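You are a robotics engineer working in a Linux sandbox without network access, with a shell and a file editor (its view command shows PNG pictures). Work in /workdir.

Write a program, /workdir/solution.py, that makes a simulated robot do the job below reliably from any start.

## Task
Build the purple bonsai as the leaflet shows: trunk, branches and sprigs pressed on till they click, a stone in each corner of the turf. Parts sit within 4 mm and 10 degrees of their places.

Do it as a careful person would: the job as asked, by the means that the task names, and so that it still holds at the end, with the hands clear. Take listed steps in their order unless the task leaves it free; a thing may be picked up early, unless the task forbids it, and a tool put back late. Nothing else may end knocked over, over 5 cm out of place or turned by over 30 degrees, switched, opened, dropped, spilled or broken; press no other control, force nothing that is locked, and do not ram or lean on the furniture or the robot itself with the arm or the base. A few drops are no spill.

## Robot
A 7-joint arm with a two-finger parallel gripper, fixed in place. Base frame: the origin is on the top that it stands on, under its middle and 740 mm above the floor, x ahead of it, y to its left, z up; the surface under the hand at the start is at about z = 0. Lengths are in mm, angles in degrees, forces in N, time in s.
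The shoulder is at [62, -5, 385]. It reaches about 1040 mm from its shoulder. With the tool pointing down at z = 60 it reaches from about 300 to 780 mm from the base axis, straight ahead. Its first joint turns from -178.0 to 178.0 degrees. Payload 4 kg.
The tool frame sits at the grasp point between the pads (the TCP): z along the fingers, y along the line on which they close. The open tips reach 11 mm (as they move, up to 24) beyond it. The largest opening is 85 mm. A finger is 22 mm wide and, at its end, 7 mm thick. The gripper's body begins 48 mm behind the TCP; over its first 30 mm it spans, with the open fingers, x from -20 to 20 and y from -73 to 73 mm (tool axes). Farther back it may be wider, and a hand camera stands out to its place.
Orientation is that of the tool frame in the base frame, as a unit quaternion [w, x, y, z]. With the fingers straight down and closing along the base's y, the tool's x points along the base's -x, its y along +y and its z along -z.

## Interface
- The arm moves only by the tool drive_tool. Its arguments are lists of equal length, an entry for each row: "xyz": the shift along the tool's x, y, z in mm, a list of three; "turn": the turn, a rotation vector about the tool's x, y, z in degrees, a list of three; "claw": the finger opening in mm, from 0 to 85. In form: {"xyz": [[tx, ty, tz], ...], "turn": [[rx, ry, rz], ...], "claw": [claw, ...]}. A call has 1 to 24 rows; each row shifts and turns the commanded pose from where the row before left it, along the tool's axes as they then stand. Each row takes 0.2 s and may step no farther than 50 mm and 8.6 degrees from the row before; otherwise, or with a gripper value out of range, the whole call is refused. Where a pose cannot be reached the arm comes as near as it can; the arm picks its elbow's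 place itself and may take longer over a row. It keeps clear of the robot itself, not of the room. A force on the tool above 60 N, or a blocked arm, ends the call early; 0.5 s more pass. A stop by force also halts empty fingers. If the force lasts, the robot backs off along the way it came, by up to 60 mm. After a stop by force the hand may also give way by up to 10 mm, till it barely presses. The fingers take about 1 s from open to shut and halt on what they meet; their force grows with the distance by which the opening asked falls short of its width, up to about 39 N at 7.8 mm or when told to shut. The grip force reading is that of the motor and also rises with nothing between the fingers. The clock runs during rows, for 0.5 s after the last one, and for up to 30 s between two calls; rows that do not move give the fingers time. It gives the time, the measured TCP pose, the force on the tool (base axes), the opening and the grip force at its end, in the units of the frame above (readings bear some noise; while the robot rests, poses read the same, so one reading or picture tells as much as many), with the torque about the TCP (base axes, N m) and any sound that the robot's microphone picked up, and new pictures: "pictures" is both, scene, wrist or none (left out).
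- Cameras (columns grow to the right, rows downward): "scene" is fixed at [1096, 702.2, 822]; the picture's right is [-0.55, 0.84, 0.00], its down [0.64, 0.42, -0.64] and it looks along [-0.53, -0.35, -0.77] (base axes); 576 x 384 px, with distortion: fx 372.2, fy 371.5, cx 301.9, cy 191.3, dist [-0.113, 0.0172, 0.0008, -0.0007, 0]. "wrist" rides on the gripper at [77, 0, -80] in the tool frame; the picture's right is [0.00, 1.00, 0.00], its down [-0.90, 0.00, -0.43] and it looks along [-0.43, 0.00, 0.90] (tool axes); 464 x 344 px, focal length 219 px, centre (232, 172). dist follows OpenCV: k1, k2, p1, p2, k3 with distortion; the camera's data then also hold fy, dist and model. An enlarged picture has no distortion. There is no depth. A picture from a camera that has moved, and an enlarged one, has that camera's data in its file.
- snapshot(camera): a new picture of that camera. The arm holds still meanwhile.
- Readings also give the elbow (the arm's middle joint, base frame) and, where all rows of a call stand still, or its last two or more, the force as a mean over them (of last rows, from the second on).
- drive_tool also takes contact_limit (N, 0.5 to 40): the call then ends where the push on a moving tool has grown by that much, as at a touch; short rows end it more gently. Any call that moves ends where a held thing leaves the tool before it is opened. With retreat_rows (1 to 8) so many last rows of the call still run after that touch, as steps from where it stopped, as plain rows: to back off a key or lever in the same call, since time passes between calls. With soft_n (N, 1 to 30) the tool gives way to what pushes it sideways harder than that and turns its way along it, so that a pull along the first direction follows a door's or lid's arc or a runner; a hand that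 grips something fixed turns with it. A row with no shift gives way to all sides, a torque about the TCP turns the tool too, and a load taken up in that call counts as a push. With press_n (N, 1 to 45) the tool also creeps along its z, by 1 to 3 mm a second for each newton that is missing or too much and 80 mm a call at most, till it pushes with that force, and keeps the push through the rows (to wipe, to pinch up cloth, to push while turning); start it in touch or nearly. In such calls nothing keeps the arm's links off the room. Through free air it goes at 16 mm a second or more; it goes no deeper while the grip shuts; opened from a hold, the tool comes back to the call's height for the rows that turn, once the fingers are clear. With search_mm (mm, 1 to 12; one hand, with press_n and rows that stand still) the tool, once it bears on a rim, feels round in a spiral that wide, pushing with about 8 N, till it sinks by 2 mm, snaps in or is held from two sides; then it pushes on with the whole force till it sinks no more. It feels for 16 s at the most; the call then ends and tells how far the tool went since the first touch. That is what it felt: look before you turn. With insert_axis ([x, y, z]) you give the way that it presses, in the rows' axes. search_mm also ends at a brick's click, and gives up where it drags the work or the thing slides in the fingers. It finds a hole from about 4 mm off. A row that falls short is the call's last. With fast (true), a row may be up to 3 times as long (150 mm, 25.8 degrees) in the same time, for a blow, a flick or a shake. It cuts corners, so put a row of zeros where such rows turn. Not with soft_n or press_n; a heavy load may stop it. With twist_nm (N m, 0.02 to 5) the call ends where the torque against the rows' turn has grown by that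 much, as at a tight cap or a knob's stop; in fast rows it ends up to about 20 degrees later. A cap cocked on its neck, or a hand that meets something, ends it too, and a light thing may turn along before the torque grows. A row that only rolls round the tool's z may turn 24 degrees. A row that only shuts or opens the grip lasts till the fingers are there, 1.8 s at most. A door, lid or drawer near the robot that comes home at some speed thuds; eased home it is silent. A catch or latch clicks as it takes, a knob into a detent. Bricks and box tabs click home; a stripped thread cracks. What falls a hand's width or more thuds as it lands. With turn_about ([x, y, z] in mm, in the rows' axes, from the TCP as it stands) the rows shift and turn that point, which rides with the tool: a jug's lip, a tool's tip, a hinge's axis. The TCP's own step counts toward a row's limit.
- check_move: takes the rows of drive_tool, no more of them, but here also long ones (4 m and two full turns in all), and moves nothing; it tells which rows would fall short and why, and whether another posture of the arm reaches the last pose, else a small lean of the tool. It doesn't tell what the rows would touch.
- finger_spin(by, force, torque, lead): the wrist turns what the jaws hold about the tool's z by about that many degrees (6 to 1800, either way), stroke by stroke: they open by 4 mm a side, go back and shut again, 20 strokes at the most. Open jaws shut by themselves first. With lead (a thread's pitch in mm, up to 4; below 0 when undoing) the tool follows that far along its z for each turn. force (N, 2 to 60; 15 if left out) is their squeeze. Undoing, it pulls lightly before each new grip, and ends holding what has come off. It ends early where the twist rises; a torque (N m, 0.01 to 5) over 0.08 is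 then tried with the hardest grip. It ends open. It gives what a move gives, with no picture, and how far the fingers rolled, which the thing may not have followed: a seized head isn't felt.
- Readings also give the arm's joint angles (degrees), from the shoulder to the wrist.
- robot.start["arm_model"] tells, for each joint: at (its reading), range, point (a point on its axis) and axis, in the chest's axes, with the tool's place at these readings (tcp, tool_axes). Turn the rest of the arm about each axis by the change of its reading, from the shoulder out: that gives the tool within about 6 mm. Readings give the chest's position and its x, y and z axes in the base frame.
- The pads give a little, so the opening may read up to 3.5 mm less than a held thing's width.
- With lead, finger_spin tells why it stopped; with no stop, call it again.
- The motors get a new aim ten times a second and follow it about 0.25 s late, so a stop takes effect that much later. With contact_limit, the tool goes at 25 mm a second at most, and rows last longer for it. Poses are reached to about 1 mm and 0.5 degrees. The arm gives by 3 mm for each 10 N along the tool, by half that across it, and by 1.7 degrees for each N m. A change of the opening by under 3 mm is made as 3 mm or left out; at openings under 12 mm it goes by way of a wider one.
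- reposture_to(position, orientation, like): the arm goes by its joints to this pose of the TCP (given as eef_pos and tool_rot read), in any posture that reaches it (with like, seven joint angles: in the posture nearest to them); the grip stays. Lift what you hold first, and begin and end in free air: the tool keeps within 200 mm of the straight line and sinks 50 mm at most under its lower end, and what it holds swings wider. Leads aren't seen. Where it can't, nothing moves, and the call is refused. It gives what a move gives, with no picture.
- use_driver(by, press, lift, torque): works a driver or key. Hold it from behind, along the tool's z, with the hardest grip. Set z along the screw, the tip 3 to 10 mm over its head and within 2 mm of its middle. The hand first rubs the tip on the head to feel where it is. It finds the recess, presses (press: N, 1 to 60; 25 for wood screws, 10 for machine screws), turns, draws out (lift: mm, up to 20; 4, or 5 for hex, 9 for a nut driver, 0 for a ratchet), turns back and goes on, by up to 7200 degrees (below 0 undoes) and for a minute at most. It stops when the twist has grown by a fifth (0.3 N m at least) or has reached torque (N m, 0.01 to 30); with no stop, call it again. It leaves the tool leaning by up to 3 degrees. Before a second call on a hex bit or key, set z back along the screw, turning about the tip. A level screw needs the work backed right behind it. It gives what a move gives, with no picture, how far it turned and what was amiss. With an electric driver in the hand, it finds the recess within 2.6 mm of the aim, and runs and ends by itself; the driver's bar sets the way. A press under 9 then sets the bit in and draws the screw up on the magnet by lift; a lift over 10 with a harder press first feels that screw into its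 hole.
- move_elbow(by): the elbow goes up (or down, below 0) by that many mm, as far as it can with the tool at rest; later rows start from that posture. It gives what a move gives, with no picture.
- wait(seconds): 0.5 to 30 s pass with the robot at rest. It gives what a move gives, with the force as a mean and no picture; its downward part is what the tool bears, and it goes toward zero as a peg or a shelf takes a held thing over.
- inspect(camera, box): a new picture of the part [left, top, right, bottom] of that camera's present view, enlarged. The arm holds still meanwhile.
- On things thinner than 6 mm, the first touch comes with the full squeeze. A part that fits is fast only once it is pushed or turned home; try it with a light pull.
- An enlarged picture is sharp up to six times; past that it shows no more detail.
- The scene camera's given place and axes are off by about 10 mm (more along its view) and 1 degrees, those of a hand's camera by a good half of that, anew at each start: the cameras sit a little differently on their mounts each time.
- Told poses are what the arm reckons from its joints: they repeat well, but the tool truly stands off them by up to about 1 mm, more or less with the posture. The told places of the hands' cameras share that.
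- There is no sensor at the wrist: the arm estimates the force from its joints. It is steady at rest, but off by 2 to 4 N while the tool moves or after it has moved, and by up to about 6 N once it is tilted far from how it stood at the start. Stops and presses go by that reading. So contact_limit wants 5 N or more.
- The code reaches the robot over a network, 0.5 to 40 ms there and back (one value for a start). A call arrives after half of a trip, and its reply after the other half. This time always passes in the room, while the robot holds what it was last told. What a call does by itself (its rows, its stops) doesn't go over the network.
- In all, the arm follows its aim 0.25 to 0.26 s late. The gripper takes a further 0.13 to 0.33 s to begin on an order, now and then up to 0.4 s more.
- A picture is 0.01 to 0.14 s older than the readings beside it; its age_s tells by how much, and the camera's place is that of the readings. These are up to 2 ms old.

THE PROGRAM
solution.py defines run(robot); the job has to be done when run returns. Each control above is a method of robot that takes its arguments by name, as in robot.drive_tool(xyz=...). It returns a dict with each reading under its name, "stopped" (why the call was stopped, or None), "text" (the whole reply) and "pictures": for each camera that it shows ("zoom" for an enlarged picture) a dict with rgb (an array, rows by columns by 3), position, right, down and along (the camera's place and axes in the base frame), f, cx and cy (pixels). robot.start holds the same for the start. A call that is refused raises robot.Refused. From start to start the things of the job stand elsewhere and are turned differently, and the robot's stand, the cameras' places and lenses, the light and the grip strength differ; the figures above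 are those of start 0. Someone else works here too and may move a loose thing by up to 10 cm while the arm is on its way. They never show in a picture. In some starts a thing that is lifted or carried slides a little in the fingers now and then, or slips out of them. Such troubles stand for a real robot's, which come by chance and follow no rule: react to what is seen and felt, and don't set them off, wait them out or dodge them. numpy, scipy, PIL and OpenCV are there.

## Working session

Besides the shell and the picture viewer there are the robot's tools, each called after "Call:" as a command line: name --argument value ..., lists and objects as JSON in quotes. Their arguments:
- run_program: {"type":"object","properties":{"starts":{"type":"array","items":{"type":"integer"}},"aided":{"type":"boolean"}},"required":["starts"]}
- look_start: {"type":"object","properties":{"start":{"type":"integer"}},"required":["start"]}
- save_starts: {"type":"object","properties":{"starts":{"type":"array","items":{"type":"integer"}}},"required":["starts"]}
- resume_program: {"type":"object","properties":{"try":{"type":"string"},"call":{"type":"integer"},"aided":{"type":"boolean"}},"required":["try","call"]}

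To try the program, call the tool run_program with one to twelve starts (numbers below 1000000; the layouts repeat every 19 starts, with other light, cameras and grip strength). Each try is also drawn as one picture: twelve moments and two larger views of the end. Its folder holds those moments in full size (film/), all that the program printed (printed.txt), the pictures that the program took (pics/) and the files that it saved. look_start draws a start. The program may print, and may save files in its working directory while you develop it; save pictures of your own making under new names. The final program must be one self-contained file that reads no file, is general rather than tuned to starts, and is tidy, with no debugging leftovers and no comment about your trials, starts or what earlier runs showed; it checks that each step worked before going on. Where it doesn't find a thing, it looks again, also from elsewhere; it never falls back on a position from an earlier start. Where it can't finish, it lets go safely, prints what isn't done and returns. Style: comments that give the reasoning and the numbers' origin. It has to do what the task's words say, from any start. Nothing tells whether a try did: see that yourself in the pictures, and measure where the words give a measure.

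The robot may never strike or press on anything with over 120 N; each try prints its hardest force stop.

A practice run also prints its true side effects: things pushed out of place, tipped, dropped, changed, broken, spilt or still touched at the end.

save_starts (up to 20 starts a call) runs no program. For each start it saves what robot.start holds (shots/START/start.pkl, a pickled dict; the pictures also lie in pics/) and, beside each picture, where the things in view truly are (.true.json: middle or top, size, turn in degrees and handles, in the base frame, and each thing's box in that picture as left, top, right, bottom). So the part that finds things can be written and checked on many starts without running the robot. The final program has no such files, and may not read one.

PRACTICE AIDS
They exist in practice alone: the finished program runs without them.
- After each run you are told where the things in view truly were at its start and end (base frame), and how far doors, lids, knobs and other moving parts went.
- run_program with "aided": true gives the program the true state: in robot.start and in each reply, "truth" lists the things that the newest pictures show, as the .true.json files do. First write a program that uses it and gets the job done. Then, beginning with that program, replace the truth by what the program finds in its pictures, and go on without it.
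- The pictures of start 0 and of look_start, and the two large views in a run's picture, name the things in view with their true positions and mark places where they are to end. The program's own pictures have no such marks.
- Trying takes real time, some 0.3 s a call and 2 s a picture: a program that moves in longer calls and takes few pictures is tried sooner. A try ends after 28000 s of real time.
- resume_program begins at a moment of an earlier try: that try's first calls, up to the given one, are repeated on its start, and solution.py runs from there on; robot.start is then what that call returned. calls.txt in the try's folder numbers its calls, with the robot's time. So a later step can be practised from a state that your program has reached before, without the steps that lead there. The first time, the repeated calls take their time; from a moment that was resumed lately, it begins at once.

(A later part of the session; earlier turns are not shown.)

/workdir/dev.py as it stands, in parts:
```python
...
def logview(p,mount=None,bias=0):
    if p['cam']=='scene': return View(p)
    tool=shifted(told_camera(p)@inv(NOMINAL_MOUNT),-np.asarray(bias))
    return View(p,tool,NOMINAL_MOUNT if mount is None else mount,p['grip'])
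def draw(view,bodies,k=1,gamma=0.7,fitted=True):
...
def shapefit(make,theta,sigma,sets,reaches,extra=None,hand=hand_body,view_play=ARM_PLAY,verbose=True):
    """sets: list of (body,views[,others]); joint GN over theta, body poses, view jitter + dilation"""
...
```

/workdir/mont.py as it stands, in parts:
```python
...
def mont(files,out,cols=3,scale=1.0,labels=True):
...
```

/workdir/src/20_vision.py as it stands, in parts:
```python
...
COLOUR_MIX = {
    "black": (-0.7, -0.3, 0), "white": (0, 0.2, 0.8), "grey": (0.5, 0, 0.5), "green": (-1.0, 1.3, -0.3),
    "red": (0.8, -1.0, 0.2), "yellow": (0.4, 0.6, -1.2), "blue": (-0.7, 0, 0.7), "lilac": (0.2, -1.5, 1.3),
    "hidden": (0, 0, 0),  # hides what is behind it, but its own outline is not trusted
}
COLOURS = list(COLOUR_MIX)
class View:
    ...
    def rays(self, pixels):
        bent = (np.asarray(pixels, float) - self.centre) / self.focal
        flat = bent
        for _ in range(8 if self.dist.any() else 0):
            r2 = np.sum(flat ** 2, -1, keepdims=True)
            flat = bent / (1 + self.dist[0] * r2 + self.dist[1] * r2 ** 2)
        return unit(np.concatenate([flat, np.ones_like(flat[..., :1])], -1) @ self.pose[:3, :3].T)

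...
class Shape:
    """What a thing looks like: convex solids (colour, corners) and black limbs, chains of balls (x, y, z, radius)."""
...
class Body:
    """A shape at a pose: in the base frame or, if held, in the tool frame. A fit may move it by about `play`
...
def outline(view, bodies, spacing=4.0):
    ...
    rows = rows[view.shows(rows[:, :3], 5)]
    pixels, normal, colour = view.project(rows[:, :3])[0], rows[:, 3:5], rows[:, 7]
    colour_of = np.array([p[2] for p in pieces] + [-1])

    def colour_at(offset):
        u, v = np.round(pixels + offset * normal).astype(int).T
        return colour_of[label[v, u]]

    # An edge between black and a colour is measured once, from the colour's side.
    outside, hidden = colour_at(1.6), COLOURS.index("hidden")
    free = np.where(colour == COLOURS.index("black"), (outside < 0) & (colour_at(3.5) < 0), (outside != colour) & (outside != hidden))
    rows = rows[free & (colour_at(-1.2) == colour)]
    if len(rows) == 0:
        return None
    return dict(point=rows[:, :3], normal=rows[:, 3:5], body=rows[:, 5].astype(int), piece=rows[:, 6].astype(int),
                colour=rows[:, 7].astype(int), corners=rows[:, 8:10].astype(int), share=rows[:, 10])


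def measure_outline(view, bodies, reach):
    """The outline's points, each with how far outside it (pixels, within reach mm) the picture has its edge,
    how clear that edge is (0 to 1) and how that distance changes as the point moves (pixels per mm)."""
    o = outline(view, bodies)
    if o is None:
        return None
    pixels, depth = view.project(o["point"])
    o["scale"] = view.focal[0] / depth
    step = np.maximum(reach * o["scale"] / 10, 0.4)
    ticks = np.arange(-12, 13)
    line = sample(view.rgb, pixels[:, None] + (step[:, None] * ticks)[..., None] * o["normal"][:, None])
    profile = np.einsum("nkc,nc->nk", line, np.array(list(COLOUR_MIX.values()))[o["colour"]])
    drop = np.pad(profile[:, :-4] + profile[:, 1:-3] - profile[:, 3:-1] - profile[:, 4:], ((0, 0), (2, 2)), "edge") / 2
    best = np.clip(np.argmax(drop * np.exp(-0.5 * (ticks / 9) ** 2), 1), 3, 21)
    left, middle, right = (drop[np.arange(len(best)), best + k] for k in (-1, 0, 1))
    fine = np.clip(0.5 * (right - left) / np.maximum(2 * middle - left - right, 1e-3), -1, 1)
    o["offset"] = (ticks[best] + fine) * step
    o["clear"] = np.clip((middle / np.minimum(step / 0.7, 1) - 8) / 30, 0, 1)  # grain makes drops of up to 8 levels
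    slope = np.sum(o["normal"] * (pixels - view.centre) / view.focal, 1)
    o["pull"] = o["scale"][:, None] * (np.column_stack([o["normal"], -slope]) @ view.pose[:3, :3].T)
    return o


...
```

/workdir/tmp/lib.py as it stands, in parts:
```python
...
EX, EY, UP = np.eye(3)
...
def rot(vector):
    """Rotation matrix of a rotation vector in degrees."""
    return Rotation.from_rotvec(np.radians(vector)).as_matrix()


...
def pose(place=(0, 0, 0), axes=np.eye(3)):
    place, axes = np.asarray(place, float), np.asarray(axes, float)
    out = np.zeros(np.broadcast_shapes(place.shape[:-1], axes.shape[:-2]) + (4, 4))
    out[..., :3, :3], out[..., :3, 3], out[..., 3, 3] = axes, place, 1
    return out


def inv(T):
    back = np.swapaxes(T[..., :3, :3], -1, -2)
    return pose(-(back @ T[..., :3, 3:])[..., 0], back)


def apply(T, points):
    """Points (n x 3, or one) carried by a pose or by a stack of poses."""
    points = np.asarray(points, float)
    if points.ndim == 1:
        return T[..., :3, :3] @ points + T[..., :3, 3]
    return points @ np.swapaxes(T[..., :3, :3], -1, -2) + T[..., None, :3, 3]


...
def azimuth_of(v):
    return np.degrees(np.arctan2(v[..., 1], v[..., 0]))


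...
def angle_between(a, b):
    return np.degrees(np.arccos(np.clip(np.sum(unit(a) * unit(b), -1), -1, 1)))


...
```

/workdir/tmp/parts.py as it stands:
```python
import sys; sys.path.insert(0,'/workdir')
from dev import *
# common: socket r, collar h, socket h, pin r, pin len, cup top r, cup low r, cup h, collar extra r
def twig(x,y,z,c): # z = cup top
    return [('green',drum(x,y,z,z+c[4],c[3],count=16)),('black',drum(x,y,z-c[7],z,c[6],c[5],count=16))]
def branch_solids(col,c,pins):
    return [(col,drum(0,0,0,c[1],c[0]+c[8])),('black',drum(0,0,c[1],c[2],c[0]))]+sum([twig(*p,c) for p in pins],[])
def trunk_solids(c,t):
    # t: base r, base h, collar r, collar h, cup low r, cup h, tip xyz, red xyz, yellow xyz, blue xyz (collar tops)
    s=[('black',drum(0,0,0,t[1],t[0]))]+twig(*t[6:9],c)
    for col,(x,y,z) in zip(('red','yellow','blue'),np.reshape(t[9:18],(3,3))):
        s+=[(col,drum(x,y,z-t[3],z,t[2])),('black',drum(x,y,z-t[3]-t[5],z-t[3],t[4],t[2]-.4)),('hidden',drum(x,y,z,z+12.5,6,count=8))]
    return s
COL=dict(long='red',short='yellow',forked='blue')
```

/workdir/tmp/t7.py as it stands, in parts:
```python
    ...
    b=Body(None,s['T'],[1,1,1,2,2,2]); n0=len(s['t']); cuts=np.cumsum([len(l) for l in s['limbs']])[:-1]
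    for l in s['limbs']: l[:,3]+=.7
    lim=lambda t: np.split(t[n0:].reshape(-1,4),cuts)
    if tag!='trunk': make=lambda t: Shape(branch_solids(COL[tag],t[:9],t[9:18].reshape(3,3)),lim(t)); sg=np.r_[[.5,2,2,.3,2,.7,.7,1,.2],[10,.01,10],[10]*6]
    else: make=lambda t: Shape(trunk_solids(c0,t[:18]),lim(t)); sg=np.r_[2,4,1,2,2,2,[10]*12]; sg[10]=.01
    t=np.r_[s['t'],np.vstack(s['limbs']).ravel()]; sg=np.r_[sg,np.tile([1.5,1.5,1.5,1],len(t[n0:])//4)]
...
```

View /workdir/tmp/m.png

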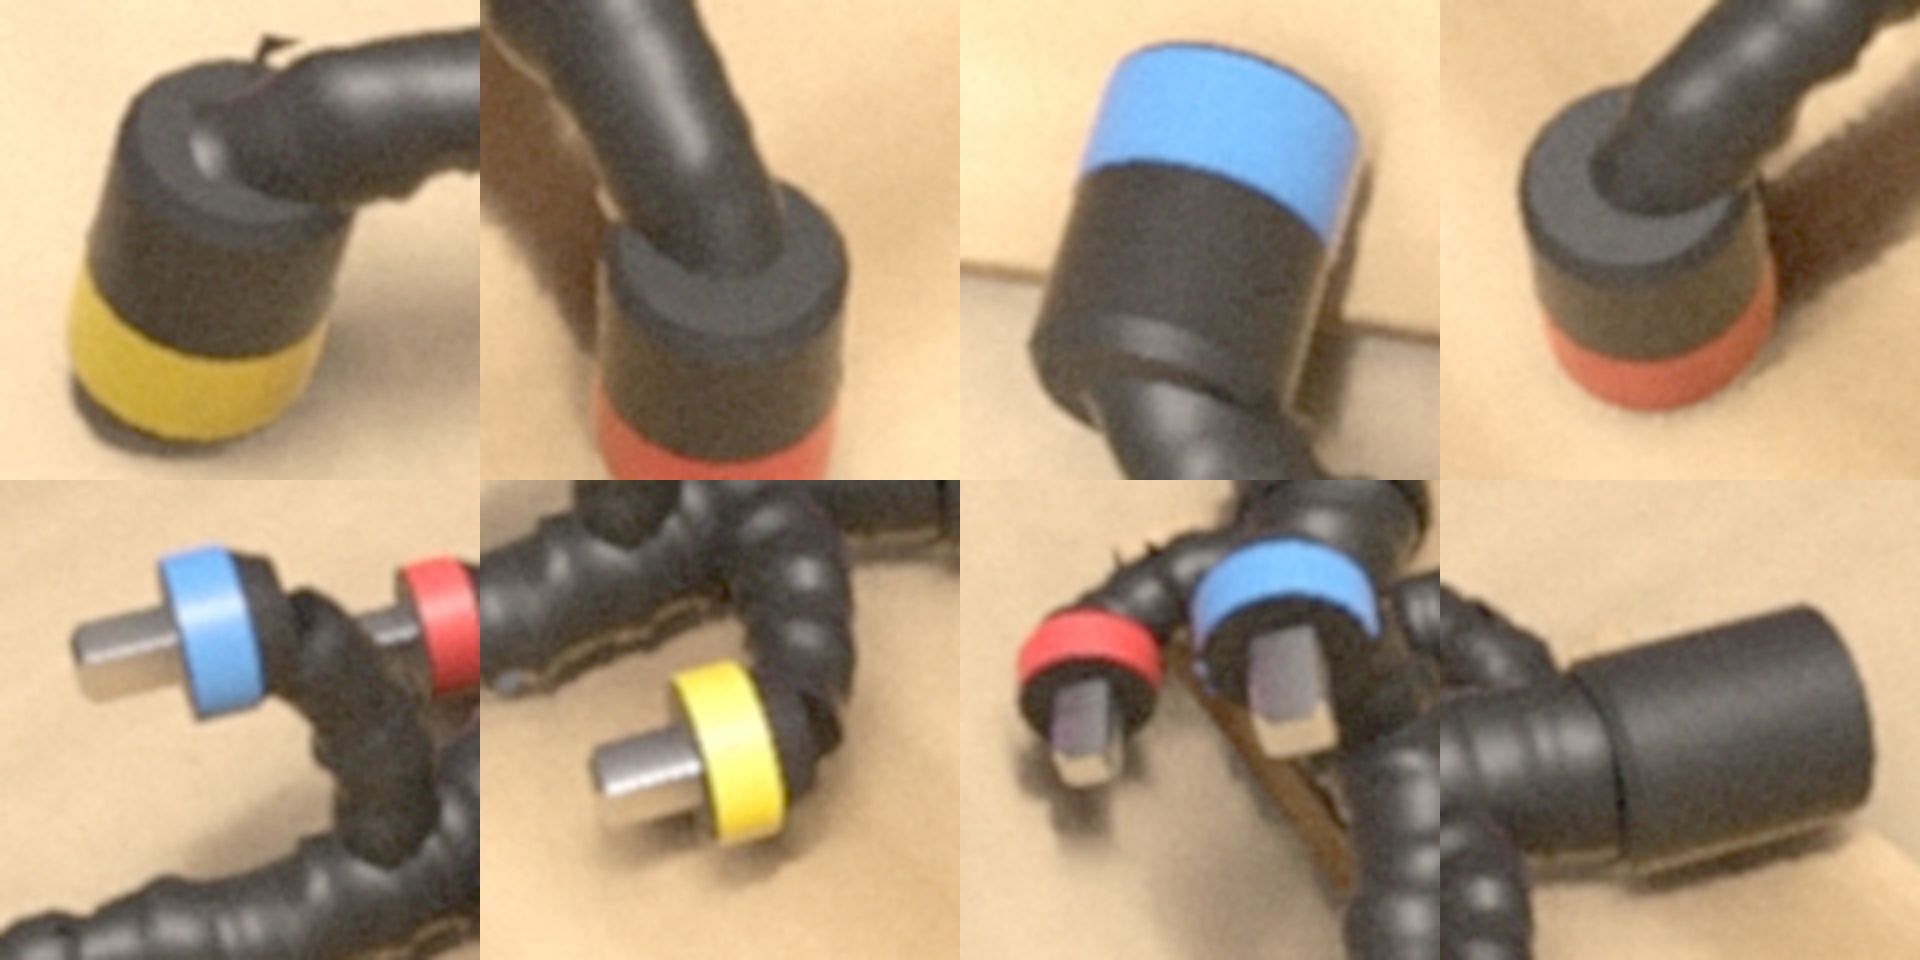

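```bash
cd /workdir && python3 - <<'EOF'
s=open('src/20_vision.py').read()
old=s[s.index("    # An edge between black and a colour is measured once"):s.index("def measure_outline")]
new='''    # Only edges count that have the piece's colour on their inside and another one outside.
    outside, hidden = colour_at(1.6), COLOURS.index("hidden")
    keep = (colour_at(-1.2) == colour) & (outside != hidden) & (outside != colour) & (colour_at(3.5) != colour)
    if not keep.any():
        return None
    rows, mixes = rows[keep], np.array(list(COLOUR_MIX.values()))
    return dict(point=rows[:, :3], normal=rows[:, 3:5], body=rows[:, 5].astype(int), piece=rows[:, 6].astype(int),
                mix=mixes[rows[:, 7].astype(int)] - mixes[outside[keep]], corners=rows[:, 8:10].astype(int), share=rows[:, 10])


'''
s=s.replace(old,new).replace('np.einsum("nkc,nc->nk", line, np.array(list(COLOUR_MIX.values()))[o["colour"]])','np.einsum("nkc,nc->nk", line, o["mix"])')
open('src/20_vision.py','w').write(s)
EOF
cat > tmp/t6.py <<'EOF'
from parts import *
ba=pickle.load(open('tmp/ba.pkl','rb'))['006_start0']
L=pickle.load(open('runs/004_start0/log.pkl','rb')); S=pickle.load(open('tmp/skel.pkl','rb'))
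c0=np.array([10,10,25,2.2,11.5,5.7,4.4,7.5,.3]); ims=[]; out={}
for tag in ('forked','short','long','trunk'):
    V=[logview(p,ba['mount'],ba['bias']) for p in L if p['tag']==tag and p['cam']=='wrist']; s=S[tag]
    b=Body(None,s['T'],[5,5,5,8,8,8])
    limbw=[np.c_[apply(s['T'],l[:,:3]),l[:,3]+.5] for l in s['limbs']]; others=[Body(Shape([],limbw),np.eye(4))]
    if tag=='short':
        c=np.array([0,0,0.]); 
        # triangulate the yellow blob
        A=np.zeros((3,3)); bb=np.zeros(3)
        for v in V:
            R,G,B=cv2.GaussianBlur(v.rgb,(0,0),1).transpose(2,0,1); m=(G>2.2*B)&(R>80)&(G>.6*R)
            lab,n=ndimage.label(m)
            if n==0: continue
            k=np.argmax(np.bincount(lab.ravel())[1:])+1; uv=np.argwhere(lab==k).mean(0)[::-1]; r=v.rays(uv); P=np.eye(3)-np.outer(r,r); A+=P; bb+=P@v.pose[:3,3]
        print('yellow',np.linalg.solve(A,bb),apply(inv(s['T']),np.linalg.solve(A,bb)), s['limbs'][0][:3])
        sh=np.array([-4,-2,5.]); b.pose=s['T']@pose(sh); s['pins']=s['pins']-sh
    if tag!='trunk':
        pins=s['pins']-[0,0,5.5]; k=np.argmin(np.abs(pins[:,1])); pins=np.roll(pins,-k,0)
        R=rot([0,0,azimuth_of(pins[0])]); pins=pins@R; b.pose=b.pose@pose(axes=R)
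        make=lambda t: Shape(branch_solids(COL[tag],t[:9],t[9:].reshape(3,3)))
        t=np.r_[c0,pins.ravel()]; sg=np.r_[np.array([.5,2,2,.3,2,.7,.7,1,.2])*(1 if tag=='forked' else .1),[10,.01,10],[10]*6]
    else:
        make=lambda t: Shape(trunk_solids(c0,t)); t=np.r_[16,35,10,7,6,6,s['pins'][0]-[0,0,5.5],np.ravel([s['cs'][k]+[0,0,3.5] for k in('red','yellow','blue')])]; sg=np.r_[2.,4,1,2,2,2,[10]*12]; sg[10]=.01
    for rs in ((8,6,5,4,3,3),(3,2,2,1.5,1.5),(1.5,1,1,.7,.7)): t,sd=shapefit(make,t,sg,[(b,V,others)],rs,verbose=rs[0]<2)
    print(tag,t,'\n  sd',sd,'tilt',angle_between(b.pose[:3,2],UP),'az x',azimuth_of(b.pose[:3,0]),b.pose[:3,3])
    if tag=='forked': c0=t[:9]
    out[tag]=dict(T=b.pose,t=t,limbs=[np.c_[apply(inv(b.pose),l[:,:3]),l[:,3]] for l in limbw])
    ims+=[draw(v,[b]+others) for v in V[1:5]]
pickle.dump(out,open('tmp/skel2.pkl','wb')); mont(ims,'tmp/m.png',4,1)
EOF
PYTHONPATH=$PYTHONPATH:tmp python3 tmp/t6.py
```

```text
median err mm 0.10072610147664168 1153 dil 0.017091173070760243 jit [0.02 0.01 0.05 0.   0.   0.01]
forked [ 10.14  10.37  25.12   2.35  11.4    5.76   4.33   7.78   0.23  72.03  -0.    42.5   25.99  30.72  57.51  30.05 -31.2   61.25] 
  sd [0.06 0.12 0.19 0.05 0.1  0.07 0.09 0.19 0.07 0.16 0.01 0.29 0.16 0.18 0.19 0.23 0.19 0.26] tilt 69.35369384601454 az x -98.27901524817229 [769.85 166.7   24.33]
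yellow [609.33 444.64  -7.02] [-2.33  7.48 -8.26] [[-1.24  1.6  26.5   0.7 ]
 [ 0.03  6.16 27.43  2.98]
 [ 2.93  8.95 29.71  4.78]]
median err mm 0.114612525964047 727 dil 0.1759537780103424 jit [0.01 0.   0.03 0.   0.   0.  ]
short [ 10.13  10.4   25.08   2.41  11.2    5.73   4.39   7.82   0.23  85.89  -0.    42.02  47.85  38.35  60.96  38.5  -29.07  55.38] 
  sd [0.05 0.19 0.19 0.03 0.12 0.04 0.05 0.09 0.02 0.27 0.01 0.61 0.35 0.22 0.57 0.28 0.22 0.51] tilt 17.157698740646897 az x -93.40123983961045 [599.45 446.05   1.54]
median err mm 0.12444509995610811 620 dil 0.13558481372317627 jit [0.02 0.01 0.02 0.   0.   0.  ]
long [ 10.21  10.21  25.27   2.35  11.32   5.69   4.38   7.78   0.23 101.51   0.    52.34  53.75 -34.03  70.82  58.61  33.91  64.87] 
  sd [0.04 0.2  0.2  0.03 0.13 0.04 0.06 0.09 0.02 0.35 0.01 0.86 0.43 0.2  0.55 0.4  0.17 0.58] tilt 1.275770308045979 az x 6.232232872074194 [833.98 220.36   4.75]
median err mm 0.11982376083210279 585 dil -0.061753387806405505 jit [0.02 0.01 0.02 0.   0.   0.  ]
trunk [ 15.52  39.03  10.45   7.92   7.45   5.16   0.6   -8.71 166.22 -38.86   6.84  61.62  42.81  -4.43  80.93   4.74  44.21 100.94] 
  sd [0.1  0.6  0.1  0.24 0.28 0.24 1.19 1.4  0.36 0.43 0.01 0.46 0.56 1.24 0.42 0.75 0.85 0.49] tilt 92.61950969740002 az x -110.51159043250854 [966.94 340.62  30.14]
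```

View /workdir/tmp/m.png

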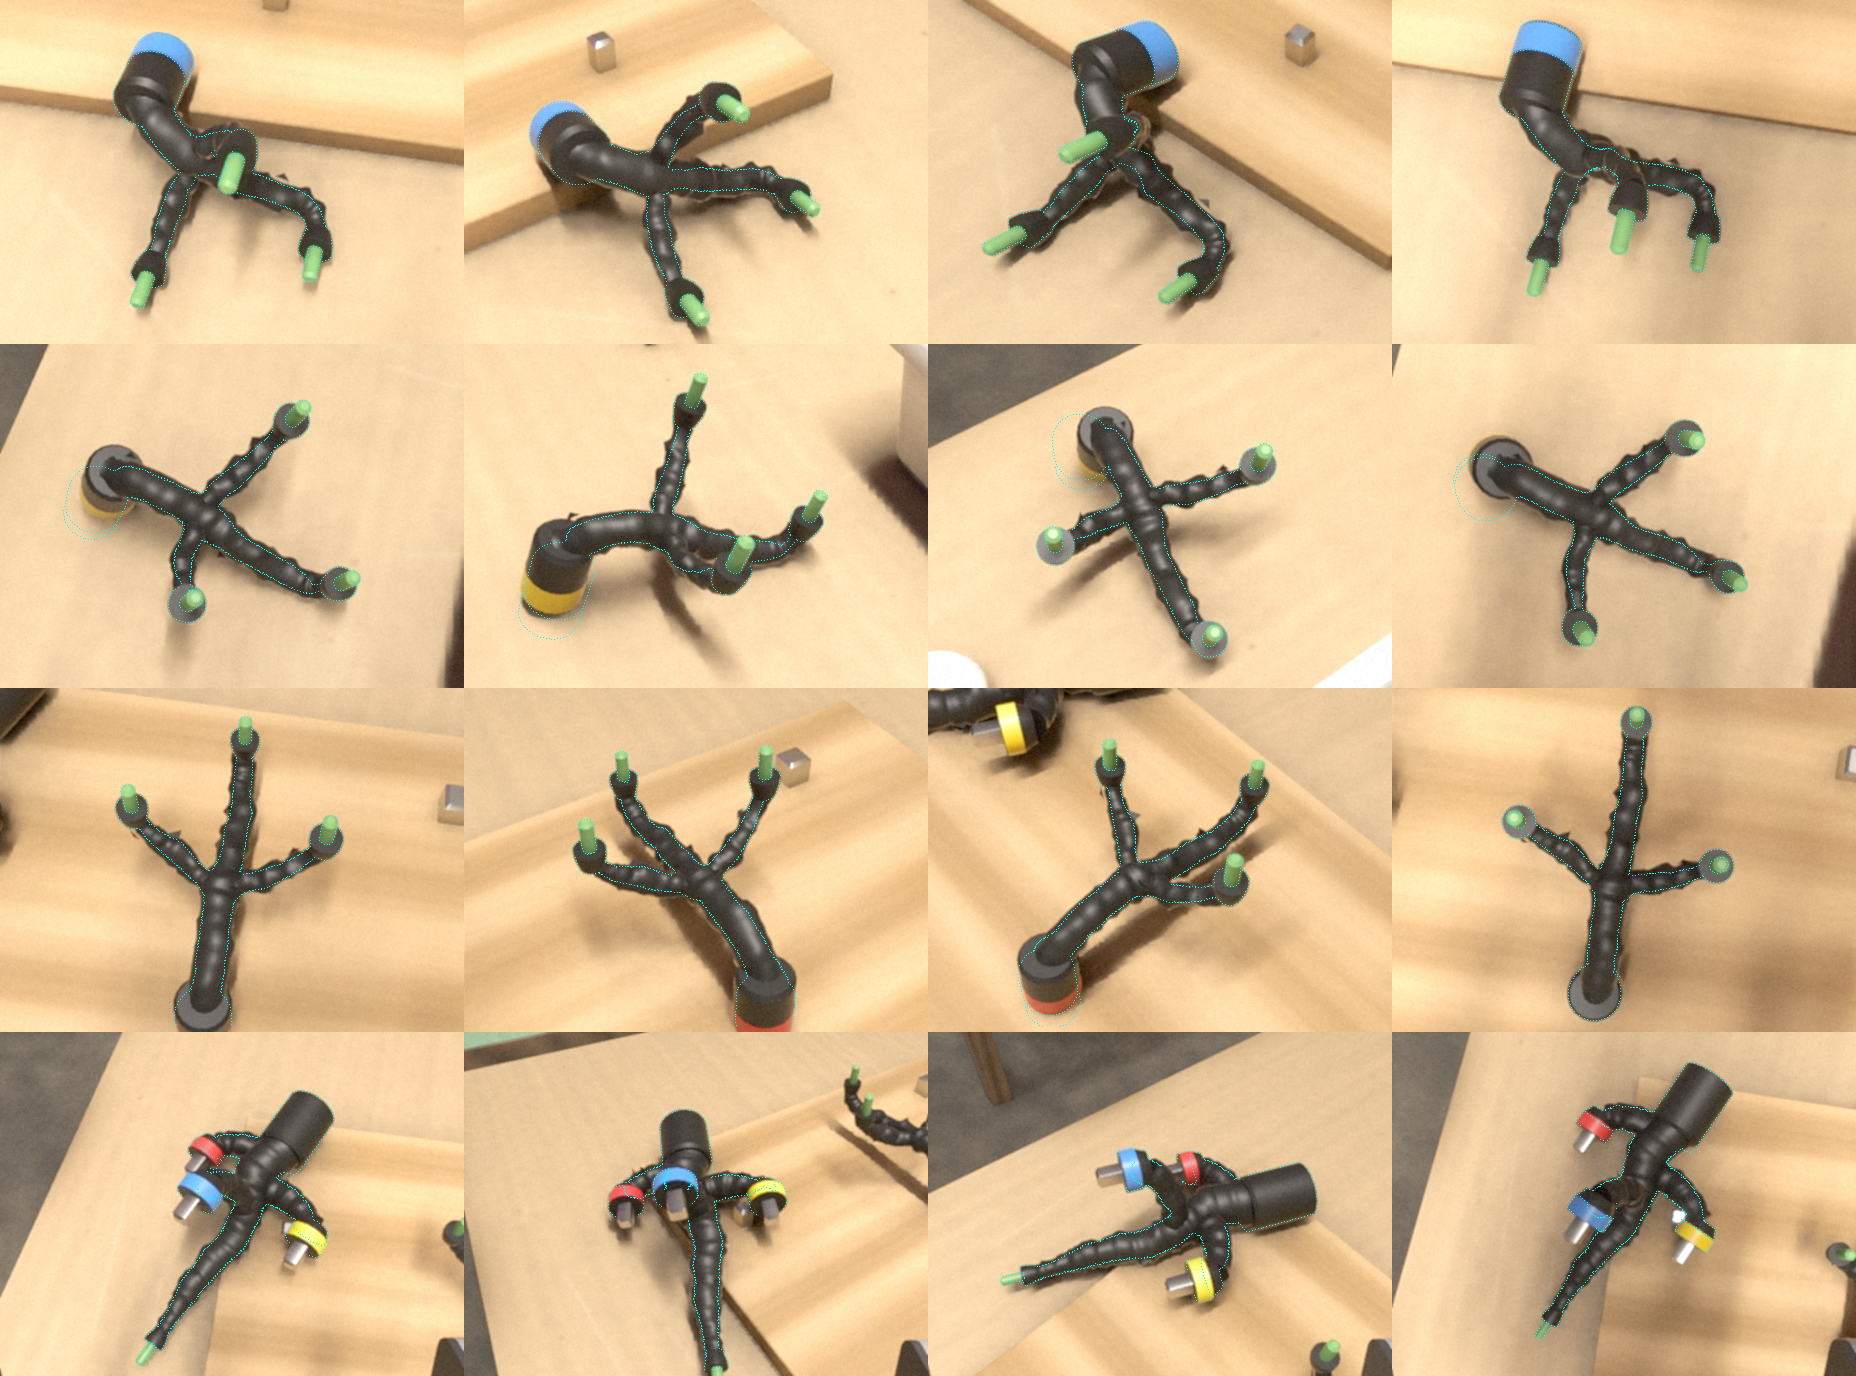

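```bash
cd /workdir && python3 - <<'EOF'
s=open('tmp/t6.py').read()
a=s.index("    if tag=='short':"); b=s.index("    if tag!='trunk':")
s=s[:a]+"""    if tag in('short','long'):
        sh=np.array([0,7,5.]) if tag=='short' else np.array([5,3,4.]); b.pose=s['T']@pose(sh); s['pins']=s['pins']-sh
"""+s[b:]
s=s.replace("(8,6,5,4,3,3)","(5,4,4,3,3)")
open('tmp/t6.py','w').write(s)
s=open('tmp/t7.py').read()
s=s.replace("sg=np.r_[2,4,1,2,2,2,[10]*12]","sg=np.r_[2.,4,1,2,2,2,[10]*12]").replace("l[:,3]+=.7","l[:,3]+=.5").replace("np.r_[[.5,2,2,.3,2,.7,.7,1,.2],[10,.01,10]","np.r_[np.array([.5,2,2,.3,2,.7,.7,1,.2])*.1,[10,.01,10]")
open('tmp/t7.py','w').write(s)
EOF
python3 tmp/t6.py; python3 tmp/t7.py; cat shots/0/pics/*scene*.true.json | head -c 2500
```

```text
median err mm 0.09804221418954437 1150 dil 0.023942136438684997 jit [0.03 0.02 0.04 0.   0.   0.01]
forked [ 10.15  10.37  24.93   2.35  11.38   5.76   4.34   7.78   0.21  72.01  -0.    42.52  26.    30.76  57.51  30.01 -31.18  61.29] 
  sd [0.06 0.12 0.2  0.05 0.1  0.07 0.09 0.19 0.07 0.16 0.01 0.29 0.16 0.18 0.19 0.23 0.19 0.26] tilt 69.39247347086196 az x -98.25530991891372 [769.86 166.69  24.31]
median err mm 0.09744193995186805 1007 dil 0.2555559238553992 jit [0.02 0.02 0.04 0.   0.   0.  ]
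short [ 10.24  10.21  24.84   2.41  11.15   5.7    4.4    7.83   0.21  83.79  -0.    40.74  41.8   34.07  59.44  39.69 -33.89  53.85] 
  sd [0.03 0.13 0.15 0.02 0.12 0.04 0.05 0.09 0.02 0.16 0.01 0.33 0.18 0.15 0.27 0.17 0.13 0.27] tilt 17.483941819252568 az x -99.73049233975469 [607.99 442.54   3.54]
median err mm 0.10623333930709453 728 dil 0.05335425562269521 jit [0.02 0.02 0.03 0.   0.   0.  ]
long [ 10.19  10.09  24.78   2.36  11.28   5.73   4.39   7.78   0.21  99.9   -0.    43.16  52.02 -33.9   61.37  57.02  33.95  55.22] 
  sd [0.04 0.13 0.16 0.03 0.12 0.04 0.06 0.09 0.02 0.27 0.01 0.65 0.3  0.16 0.4  0.28 0.13 0.42] tilt 1.7241782395732632 az x 6.31348147283009 [835.3  220.52  14.87]
median err mm 0.12085156920816727 543 dil -0.06146087505563397 jit [0.03 0.02 0.02 0.   0.   0.  ]
trunk [ 15.52  39.    10.48   7.78   7.61   5.09   0.17  -9.3  166.15 -38.88   6.84  61.47  47.01  -8.65  80.68   4.6   43.81 100.96] 
  sd [0.1  0.63 0.12 0.3  0.33 0.28 1.29 1.51 0.37 0.43 0.01 0.51 0.97 1.52 0.46 0.74 0.92 0.51] tilt 92.36888569144278 az x -110.36299243967731 [966.88 340.62  30.12]
median err mm 0.1542629350683032 2414 dil 0.03946115345218896 jit [0.02 0.02 0.05 0.   0.01 0.01]
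forked [ 10.15  10.36  24.98   2.35  11.36   5.75   4.33   7.77   0.21  72.03  -0.    42.49  26.04  30.77  57.48  30.03 -31.16  61.27] tilt 69.39232240147966 az x -98.28307045876055 [769.82 166.7   24.34] [20, 8, 9]
median err mm 0.14353895418666607 2723 dil 0.23598156514647747 jit [0.01 0.01 0.04 0.   0.   0.01]
short [ 10.25  10.17  24.78   2.44  11.02   5.7    4.43   7.84   0.21  83.75  -0.    41.04  41.69  34.01  59.7   39.63 -33.96  53.93] tilt 17.602985441845252 az x -99.76744900916327 [607.99 442.61   3.49] [22, 9, 10]
median err mm 0.16396383163987244 2235 dil 0.0409895183975405 jit [0.03 0.03 0.03 0.   0.   0.01]
long [ 10.19   9.98  24.63   2.36  11.19   5.74   4.4    7.74   0.21  99.69  -0.    43.82  51.67 -33.91  61.59  56.74  33.96  55.49] tilt 2.196505094272035 az x 6.3407933792362705 [835.1  220.5   15.12] [25, 9, 10]
median err mm 0.24122440516682211 1789 dil -0.027484418206236084 jit [0.01 0.02 0.01 0.   0.   0.  ]
trunk [ 15.51  38.82  10.45   7.69   7.87   4.7   -0.57 -10.5  165.99 -38.93   6.84  61.07  46.45  -9.78  80.44   4.65  43.13 101.24] tilt 91.85098008551445 az x -110.12146177489448 [966.77 340.66  30.03] [28, 13, 11, 9]
{"time_s": 0.0, "things": [{"name": "tree planter", "centre": [520.0, 240.0, 41.0], "size": [230.0, 140.0, 82.0], "yaw": 180.0, "tilt": 0, "foot_top_z": [0.0, 82.0], "box": [239, 127, 324, 205]}, {"name": "marble stone", "centre": [475.0, 112.0, 10.0], "size": [36.0, 27.0, 20.0], "yaw": 51.0, "tilt": 0, "foot_top_z": [0.0, 21.0], "box": [255, 142, 263, 152]}, {"name": "marble stone", "centre": [510.0, 390.0, 10.0], "size": [36.0, 27.0, 20.0], "yaw": -35.0, "tilt": 0, "foot_top_z": [0.0, 21.0], "box": [323, 188, 335, 198]}, {"name": "marble stone", "centre": [563.0, 132.0, 10.0], "size": [36.0, 27.0, 20.0], "yaw": 49.0, "tilt":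 0, "foot_top_z": [0.0, 21.0]}, {"name": "marble stone", "centre": [377.0, 359.0, 10.0], "size": [36.0, 27.0, 20.0], "yaw": -33.0, "tilt": 0, "foot_top_z": [0.0, 21.0], "box": [338, 155, 349, 164]}, {"name": "wrapped trunk", "centre": [884.0, 372.0, 45.0], "size": [103.0, 71.0, 178.0], "yaw": -109.0, "tilt": 91, "foot_top_z": [-2.0, 92.0], "box": [198, 270, 269, 319]}, {"name": "long branch", "centre": [885.0, 226.0, 50.0], "size": [116.0, 80.0, 74.0], "yaw": -174.0, "tilt": 2, "foot_top_z": [11.0, 89.0], "box": [171, 238, 208, 276]}, {"name": "short branch", "centre": [598.0, 395.0, 26.0], "size": [100.0, 80.0, 72.0], "yaw": -100.0, "tilt": 17, "foot_top_z": [-25.0, 77.0], "box": [300, 196, 331, 230]}, {"name": "forked branch", "centre": [732.0, 135.0, 23.0], "size": [74.0, 88.0, 74.0], "yaw": 127.0, "tilt": 70, "foot_top_z": [-39.0, 85.0], "box": [197, 187, 224, 219]}, {"name": "round sprig", "centre": [43.0, 350.0, 21.0], "size": [44.0, 42.0, 60.0], "yaw": 30.0, "tilt": 90, "foot_top_z": [0.0, 42.0], "box": [379, 92, 398, 107]}, {"name": "round sprig", "centre": [343.0, 189.0, 21.0], "size": [44.0, 42.0, 60.0], "yaw": 171.0, "tilt": 90, "foot_top_z": [0.0, 42.0], "box": [295, 123, 312, 137]}, {"name": "round sprig", "centre": [76.0, 444.0, 21.0], "size": [44.0, 42.0, 60.0], "yaw": -176.0, "tilt": 90, "foot_top_z": [0.0, 42.0], "box": [401, 107, 420, 123]}, {"name": "round sprig", "centre": [358.0, 291.0, 21.0], "size": [44.0, 42.0, 60.0], "yaw": -80.0, "tilt": 90, "foot_top_z": [0.0, 42.0], "box": [322, 135, 338, 153]}, {"name": "round sprig", "centre": [220.0, 317.0, 44.0], "size": [44.0, 42.0, 60.0], "yaw": 180.0, "tilt": 0, "foot_top_z": [14.0, 74.0], "box": [351, 108, 366, 126]}, {"name": "round sprig", "centre": [379.0, 436.0, 21.0], "size": [44.0, 42.0, 60.0], "yaw":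 -139.0, "tilt": 90, "foot_top_z": [0.0, 42.0], "box": [356,
```

View /workdir/tmp/m.png

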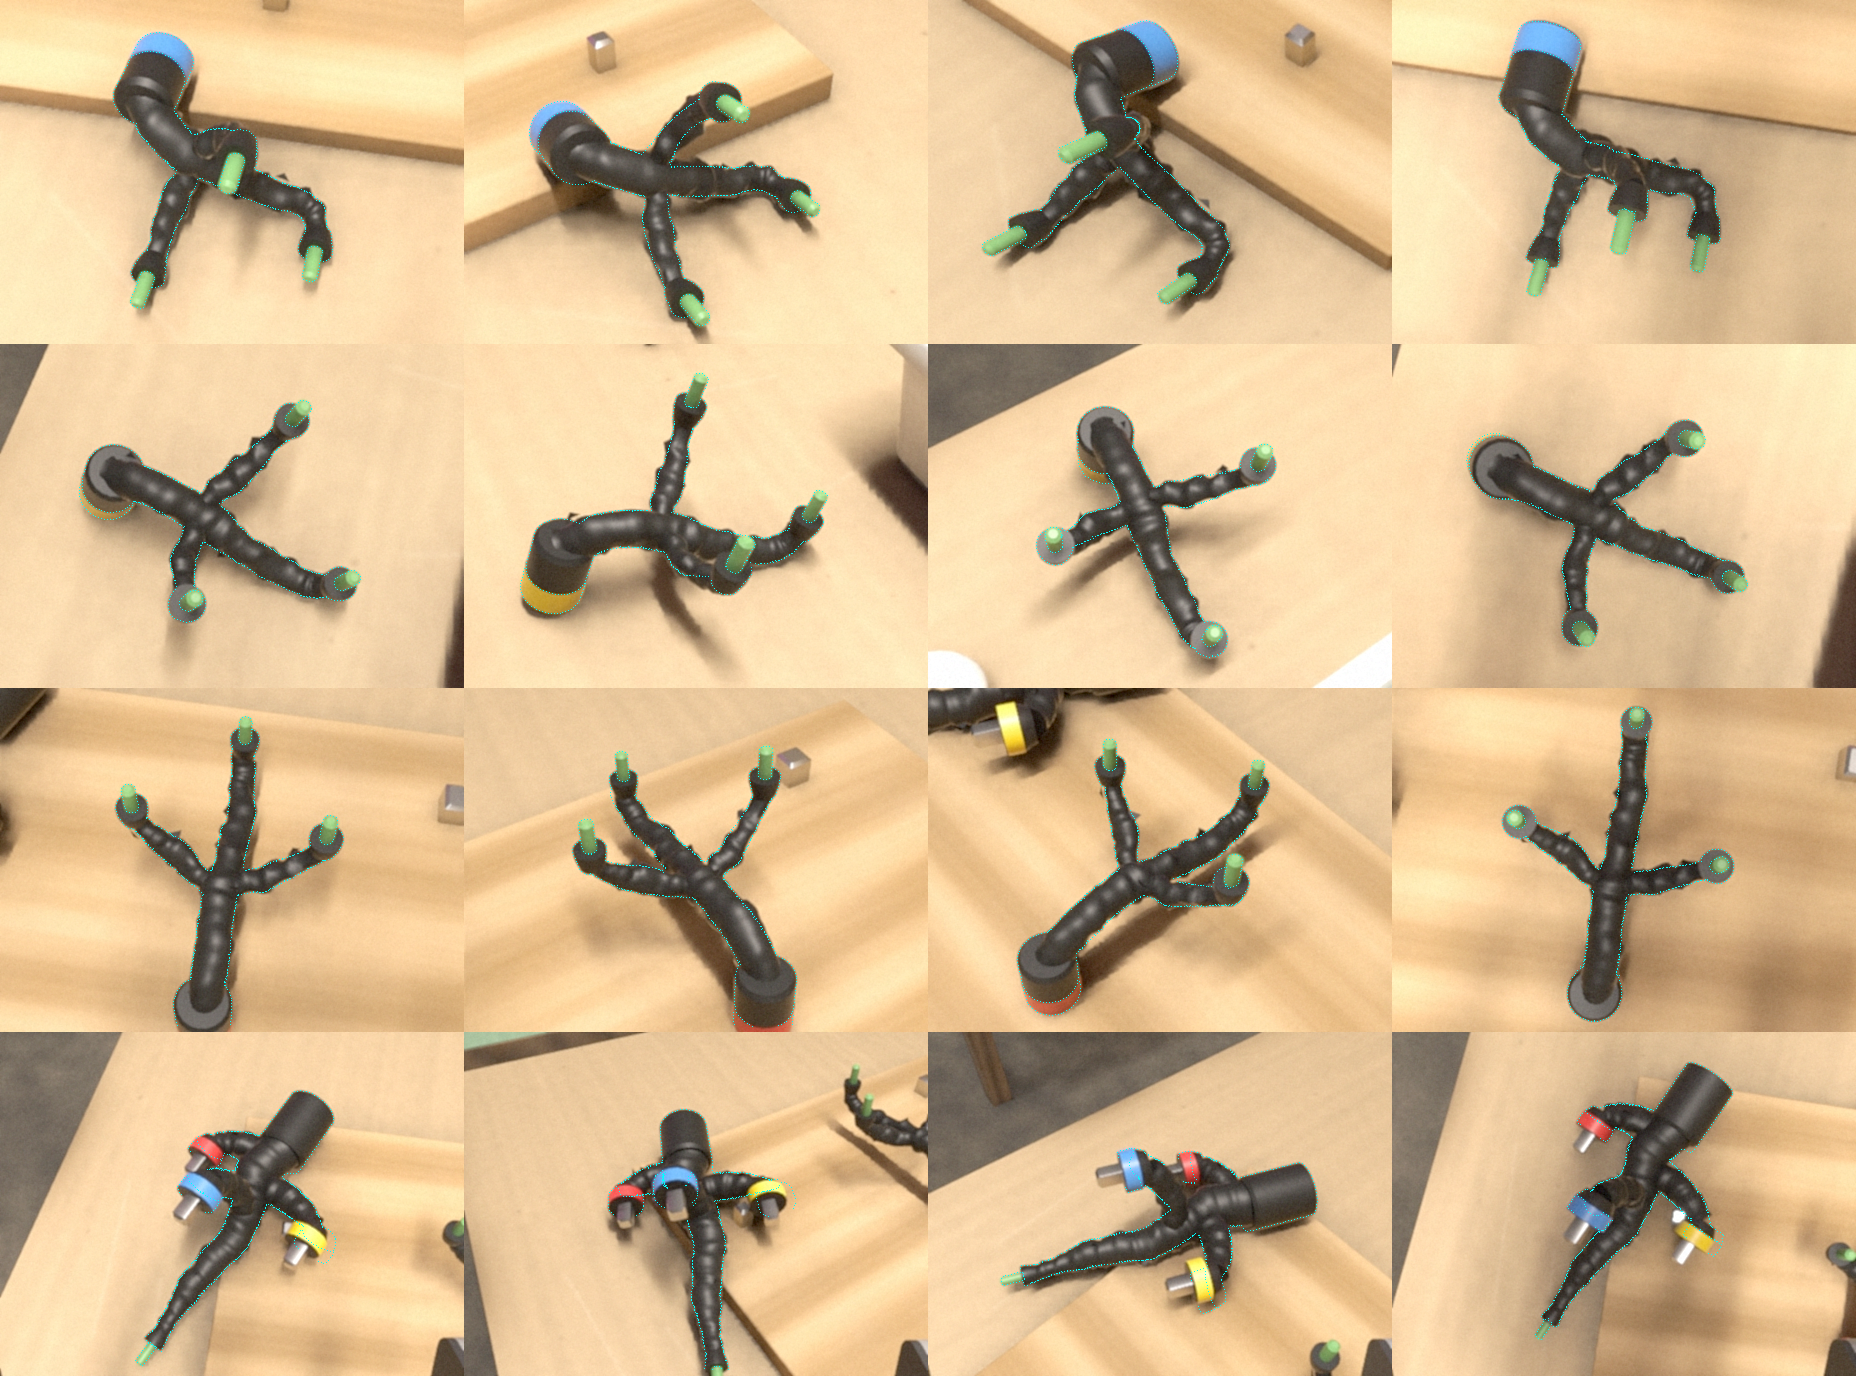

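```bash
cd /workdir && python3 - <<'EOF'
s=open('tmp/t6.py').read()
s=s.replace("    for rs in ((5,4,4,3,3)","""    if tag=='trunk':
        b.pose=pickle.load(open('tmp/skel3.pkl','rb'))['trunk']['T']; t=np.array([15.5,39,10.45,7.9,7.5,5,0,-10,166,-39,6.84,61.3,42.8,-5,80.7,4.7,43.5,101])
    for rs in ((5,4,4,3,3) if tag!='trunk' else (2,2)""")
open('tmp/t6.py','w').write(s)
EOF
python3 tmp/t6.py | tail -2; python3 tmp/t7.py | tail -1
cat > tmp/z1.py <<'EOF'
from parts import *
L=pickle.load(open('runs/005_start19/log.pkl','rb'))
print([(p['tag'],p['cam']) for p in L])
mont([p['rgb'][...,::-1] for p in L if p['tag'].startswith('sprig') and p['cam']=='wrist'][:12],'tmp/m2.png',4,1)
EOF
python3 tmp/z1.py
```

```text
trunk [ 15.53  39.03  10.46   7.92   7.47   5.19   0.28  -9.12 166.18 -38.89   6.84  61.62  42.71  -4.5   81.05   4.58  43.97 101.05] 
  sd [0.1  0.6  0.1  0.25 0.27 0.24 1.2  1.43 0.37 0.42 0.01 0.48 0.55 1.25 0.43 0.73 0.87 0.5 ] tilt 92.4419365743618 az x -110.39386349754317 [966.92 340.63  30.11]
trunk [ 15.5   38.96  10.44   7.73   7.48   5.03  -0.35 -10.32 166.04 -38.98   6.84  61.24  42.43  -5.39  80.82   4.71  43.34 101.21] tilt 91.95755031080655 az x -110.20161832629077 [966.84 340.66  29.99] [28, 13, 11, 9]
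[('start', 'scene'), ('s', 'wrist'), ('w', 'wrist'), ('go', 'wrist'), ('w', 'wrist'), ('w', 'wrist'), ('0.3', 'wrist'), ('0.3', 'wrist'), ('0.3', 'wrist'), ('40', 'wrist'), ('w', 'wrist'), ('-40', 'wrist'), ('w', 'wrist'), ('hand', 'scene'), ('hand', 'scene'), ('hand', 'scene'), ('hand', 'scene'), ('hand', 'scene'), ('hand', 'scene'), ('hand', 'scene'), ('hand', 'scene'), ('hand', 'scene'), ('hand', 'scene'), ('fingers', 'wrist'), ('fingers', 'wrist'), ('fingers', 'wrist'), ('fingers', 'wrist'), ('fingers', 'wrist'), ('fingers', 'wrist'), ('fingers', 'wrist'), ('fingers', 'wrist'), ('fingers', 'wrist'), ('fingers', 'wrist'), ('fingers', 'wrist'), ('fingers', 'wrist'), ('fingers', 'wrist'), ('fingers', 'wrist'), ('fingers', 'wrist'), ('sprig', 'wrist'), ('sprig', 'wrist'), ('sprig', 'wrist'), ('sprig_up', 'wrist')]
```

View /workdir/tmp/m2.png

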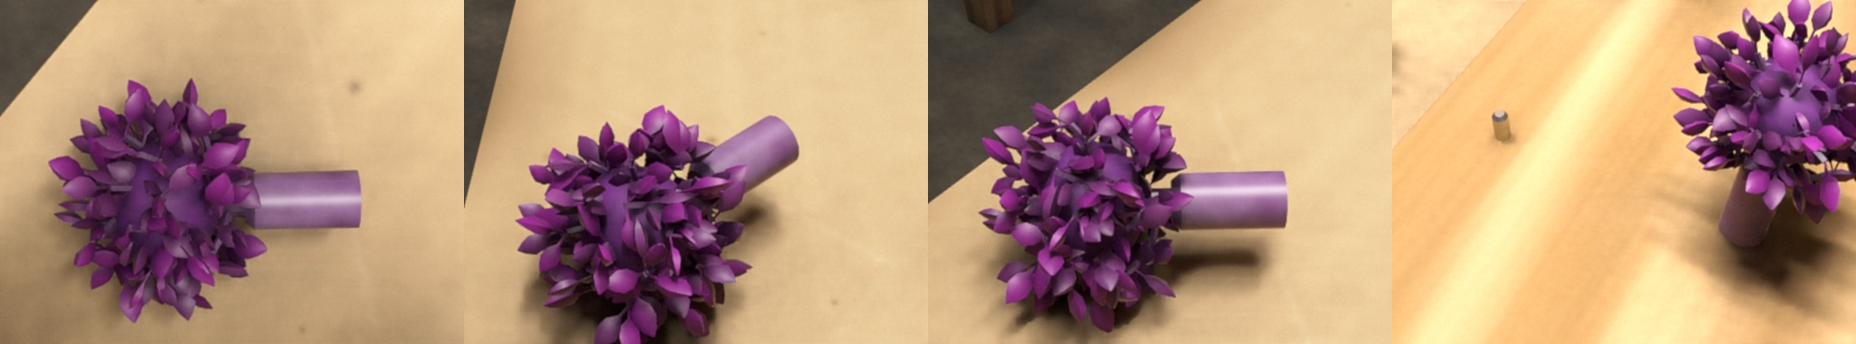

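```bash
cd /workdir
cat > tmp/z1.py <<'EOF'
from parts import *
ims=[]
for R in ('006_start0','006_start5','006_start18'):
    L=pickle.load(open(f'runs/{R}/log.pkl','rb'))
    W=[p['rgb'][...,::-1] for p in L if p['tag']=='over' and p['cam']=='wrist']
    ims+=[cv2.resize(L[0]['rgb'][...,::-1],(464,344))]+[W[0],W[2],W[4]]
mont(ims,'tmp/m2.png',4,1)
EOF
python3 tmp/z1.py
```

```text
Traceback (most recent call last):
  File "/workdir/tmp/z1.py", line 6, in <module>
    ims+=[cv2.resize(L[0]['rgb'][...,::-1],(464,344))]+[W[0],W[2],W[4]]
                                                                  ~^^^
IndexError: list index out of range
```

View /workdir/tmp/m2.png

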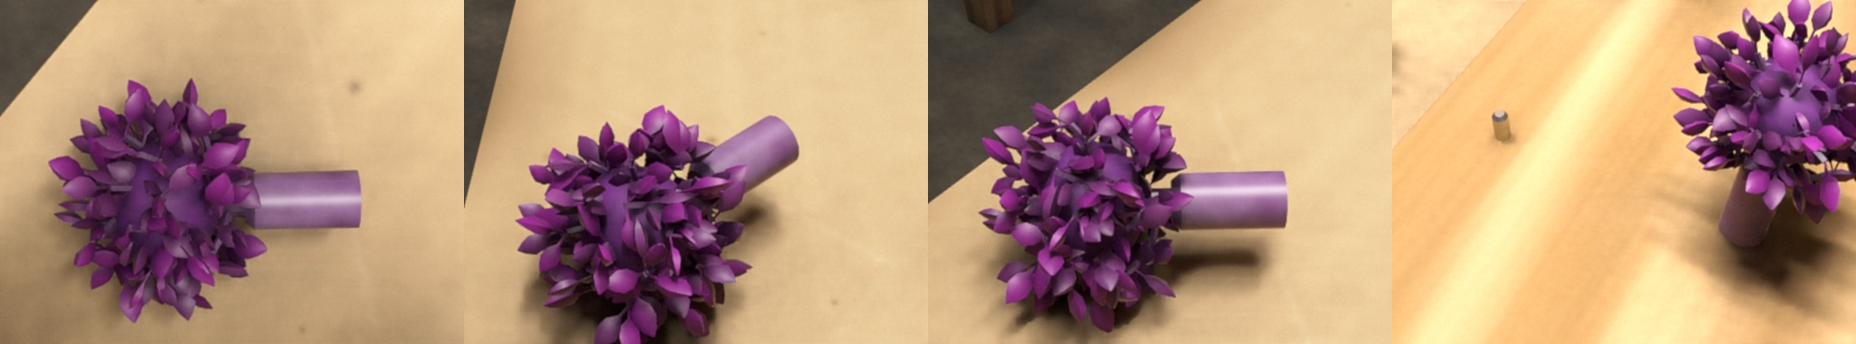

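```bash
cd /workdir && sed -i 's/W\[4\]/W[-1]/' tmp/z1.py && python3 tmp/z1.py
```

```text
(no output)
```

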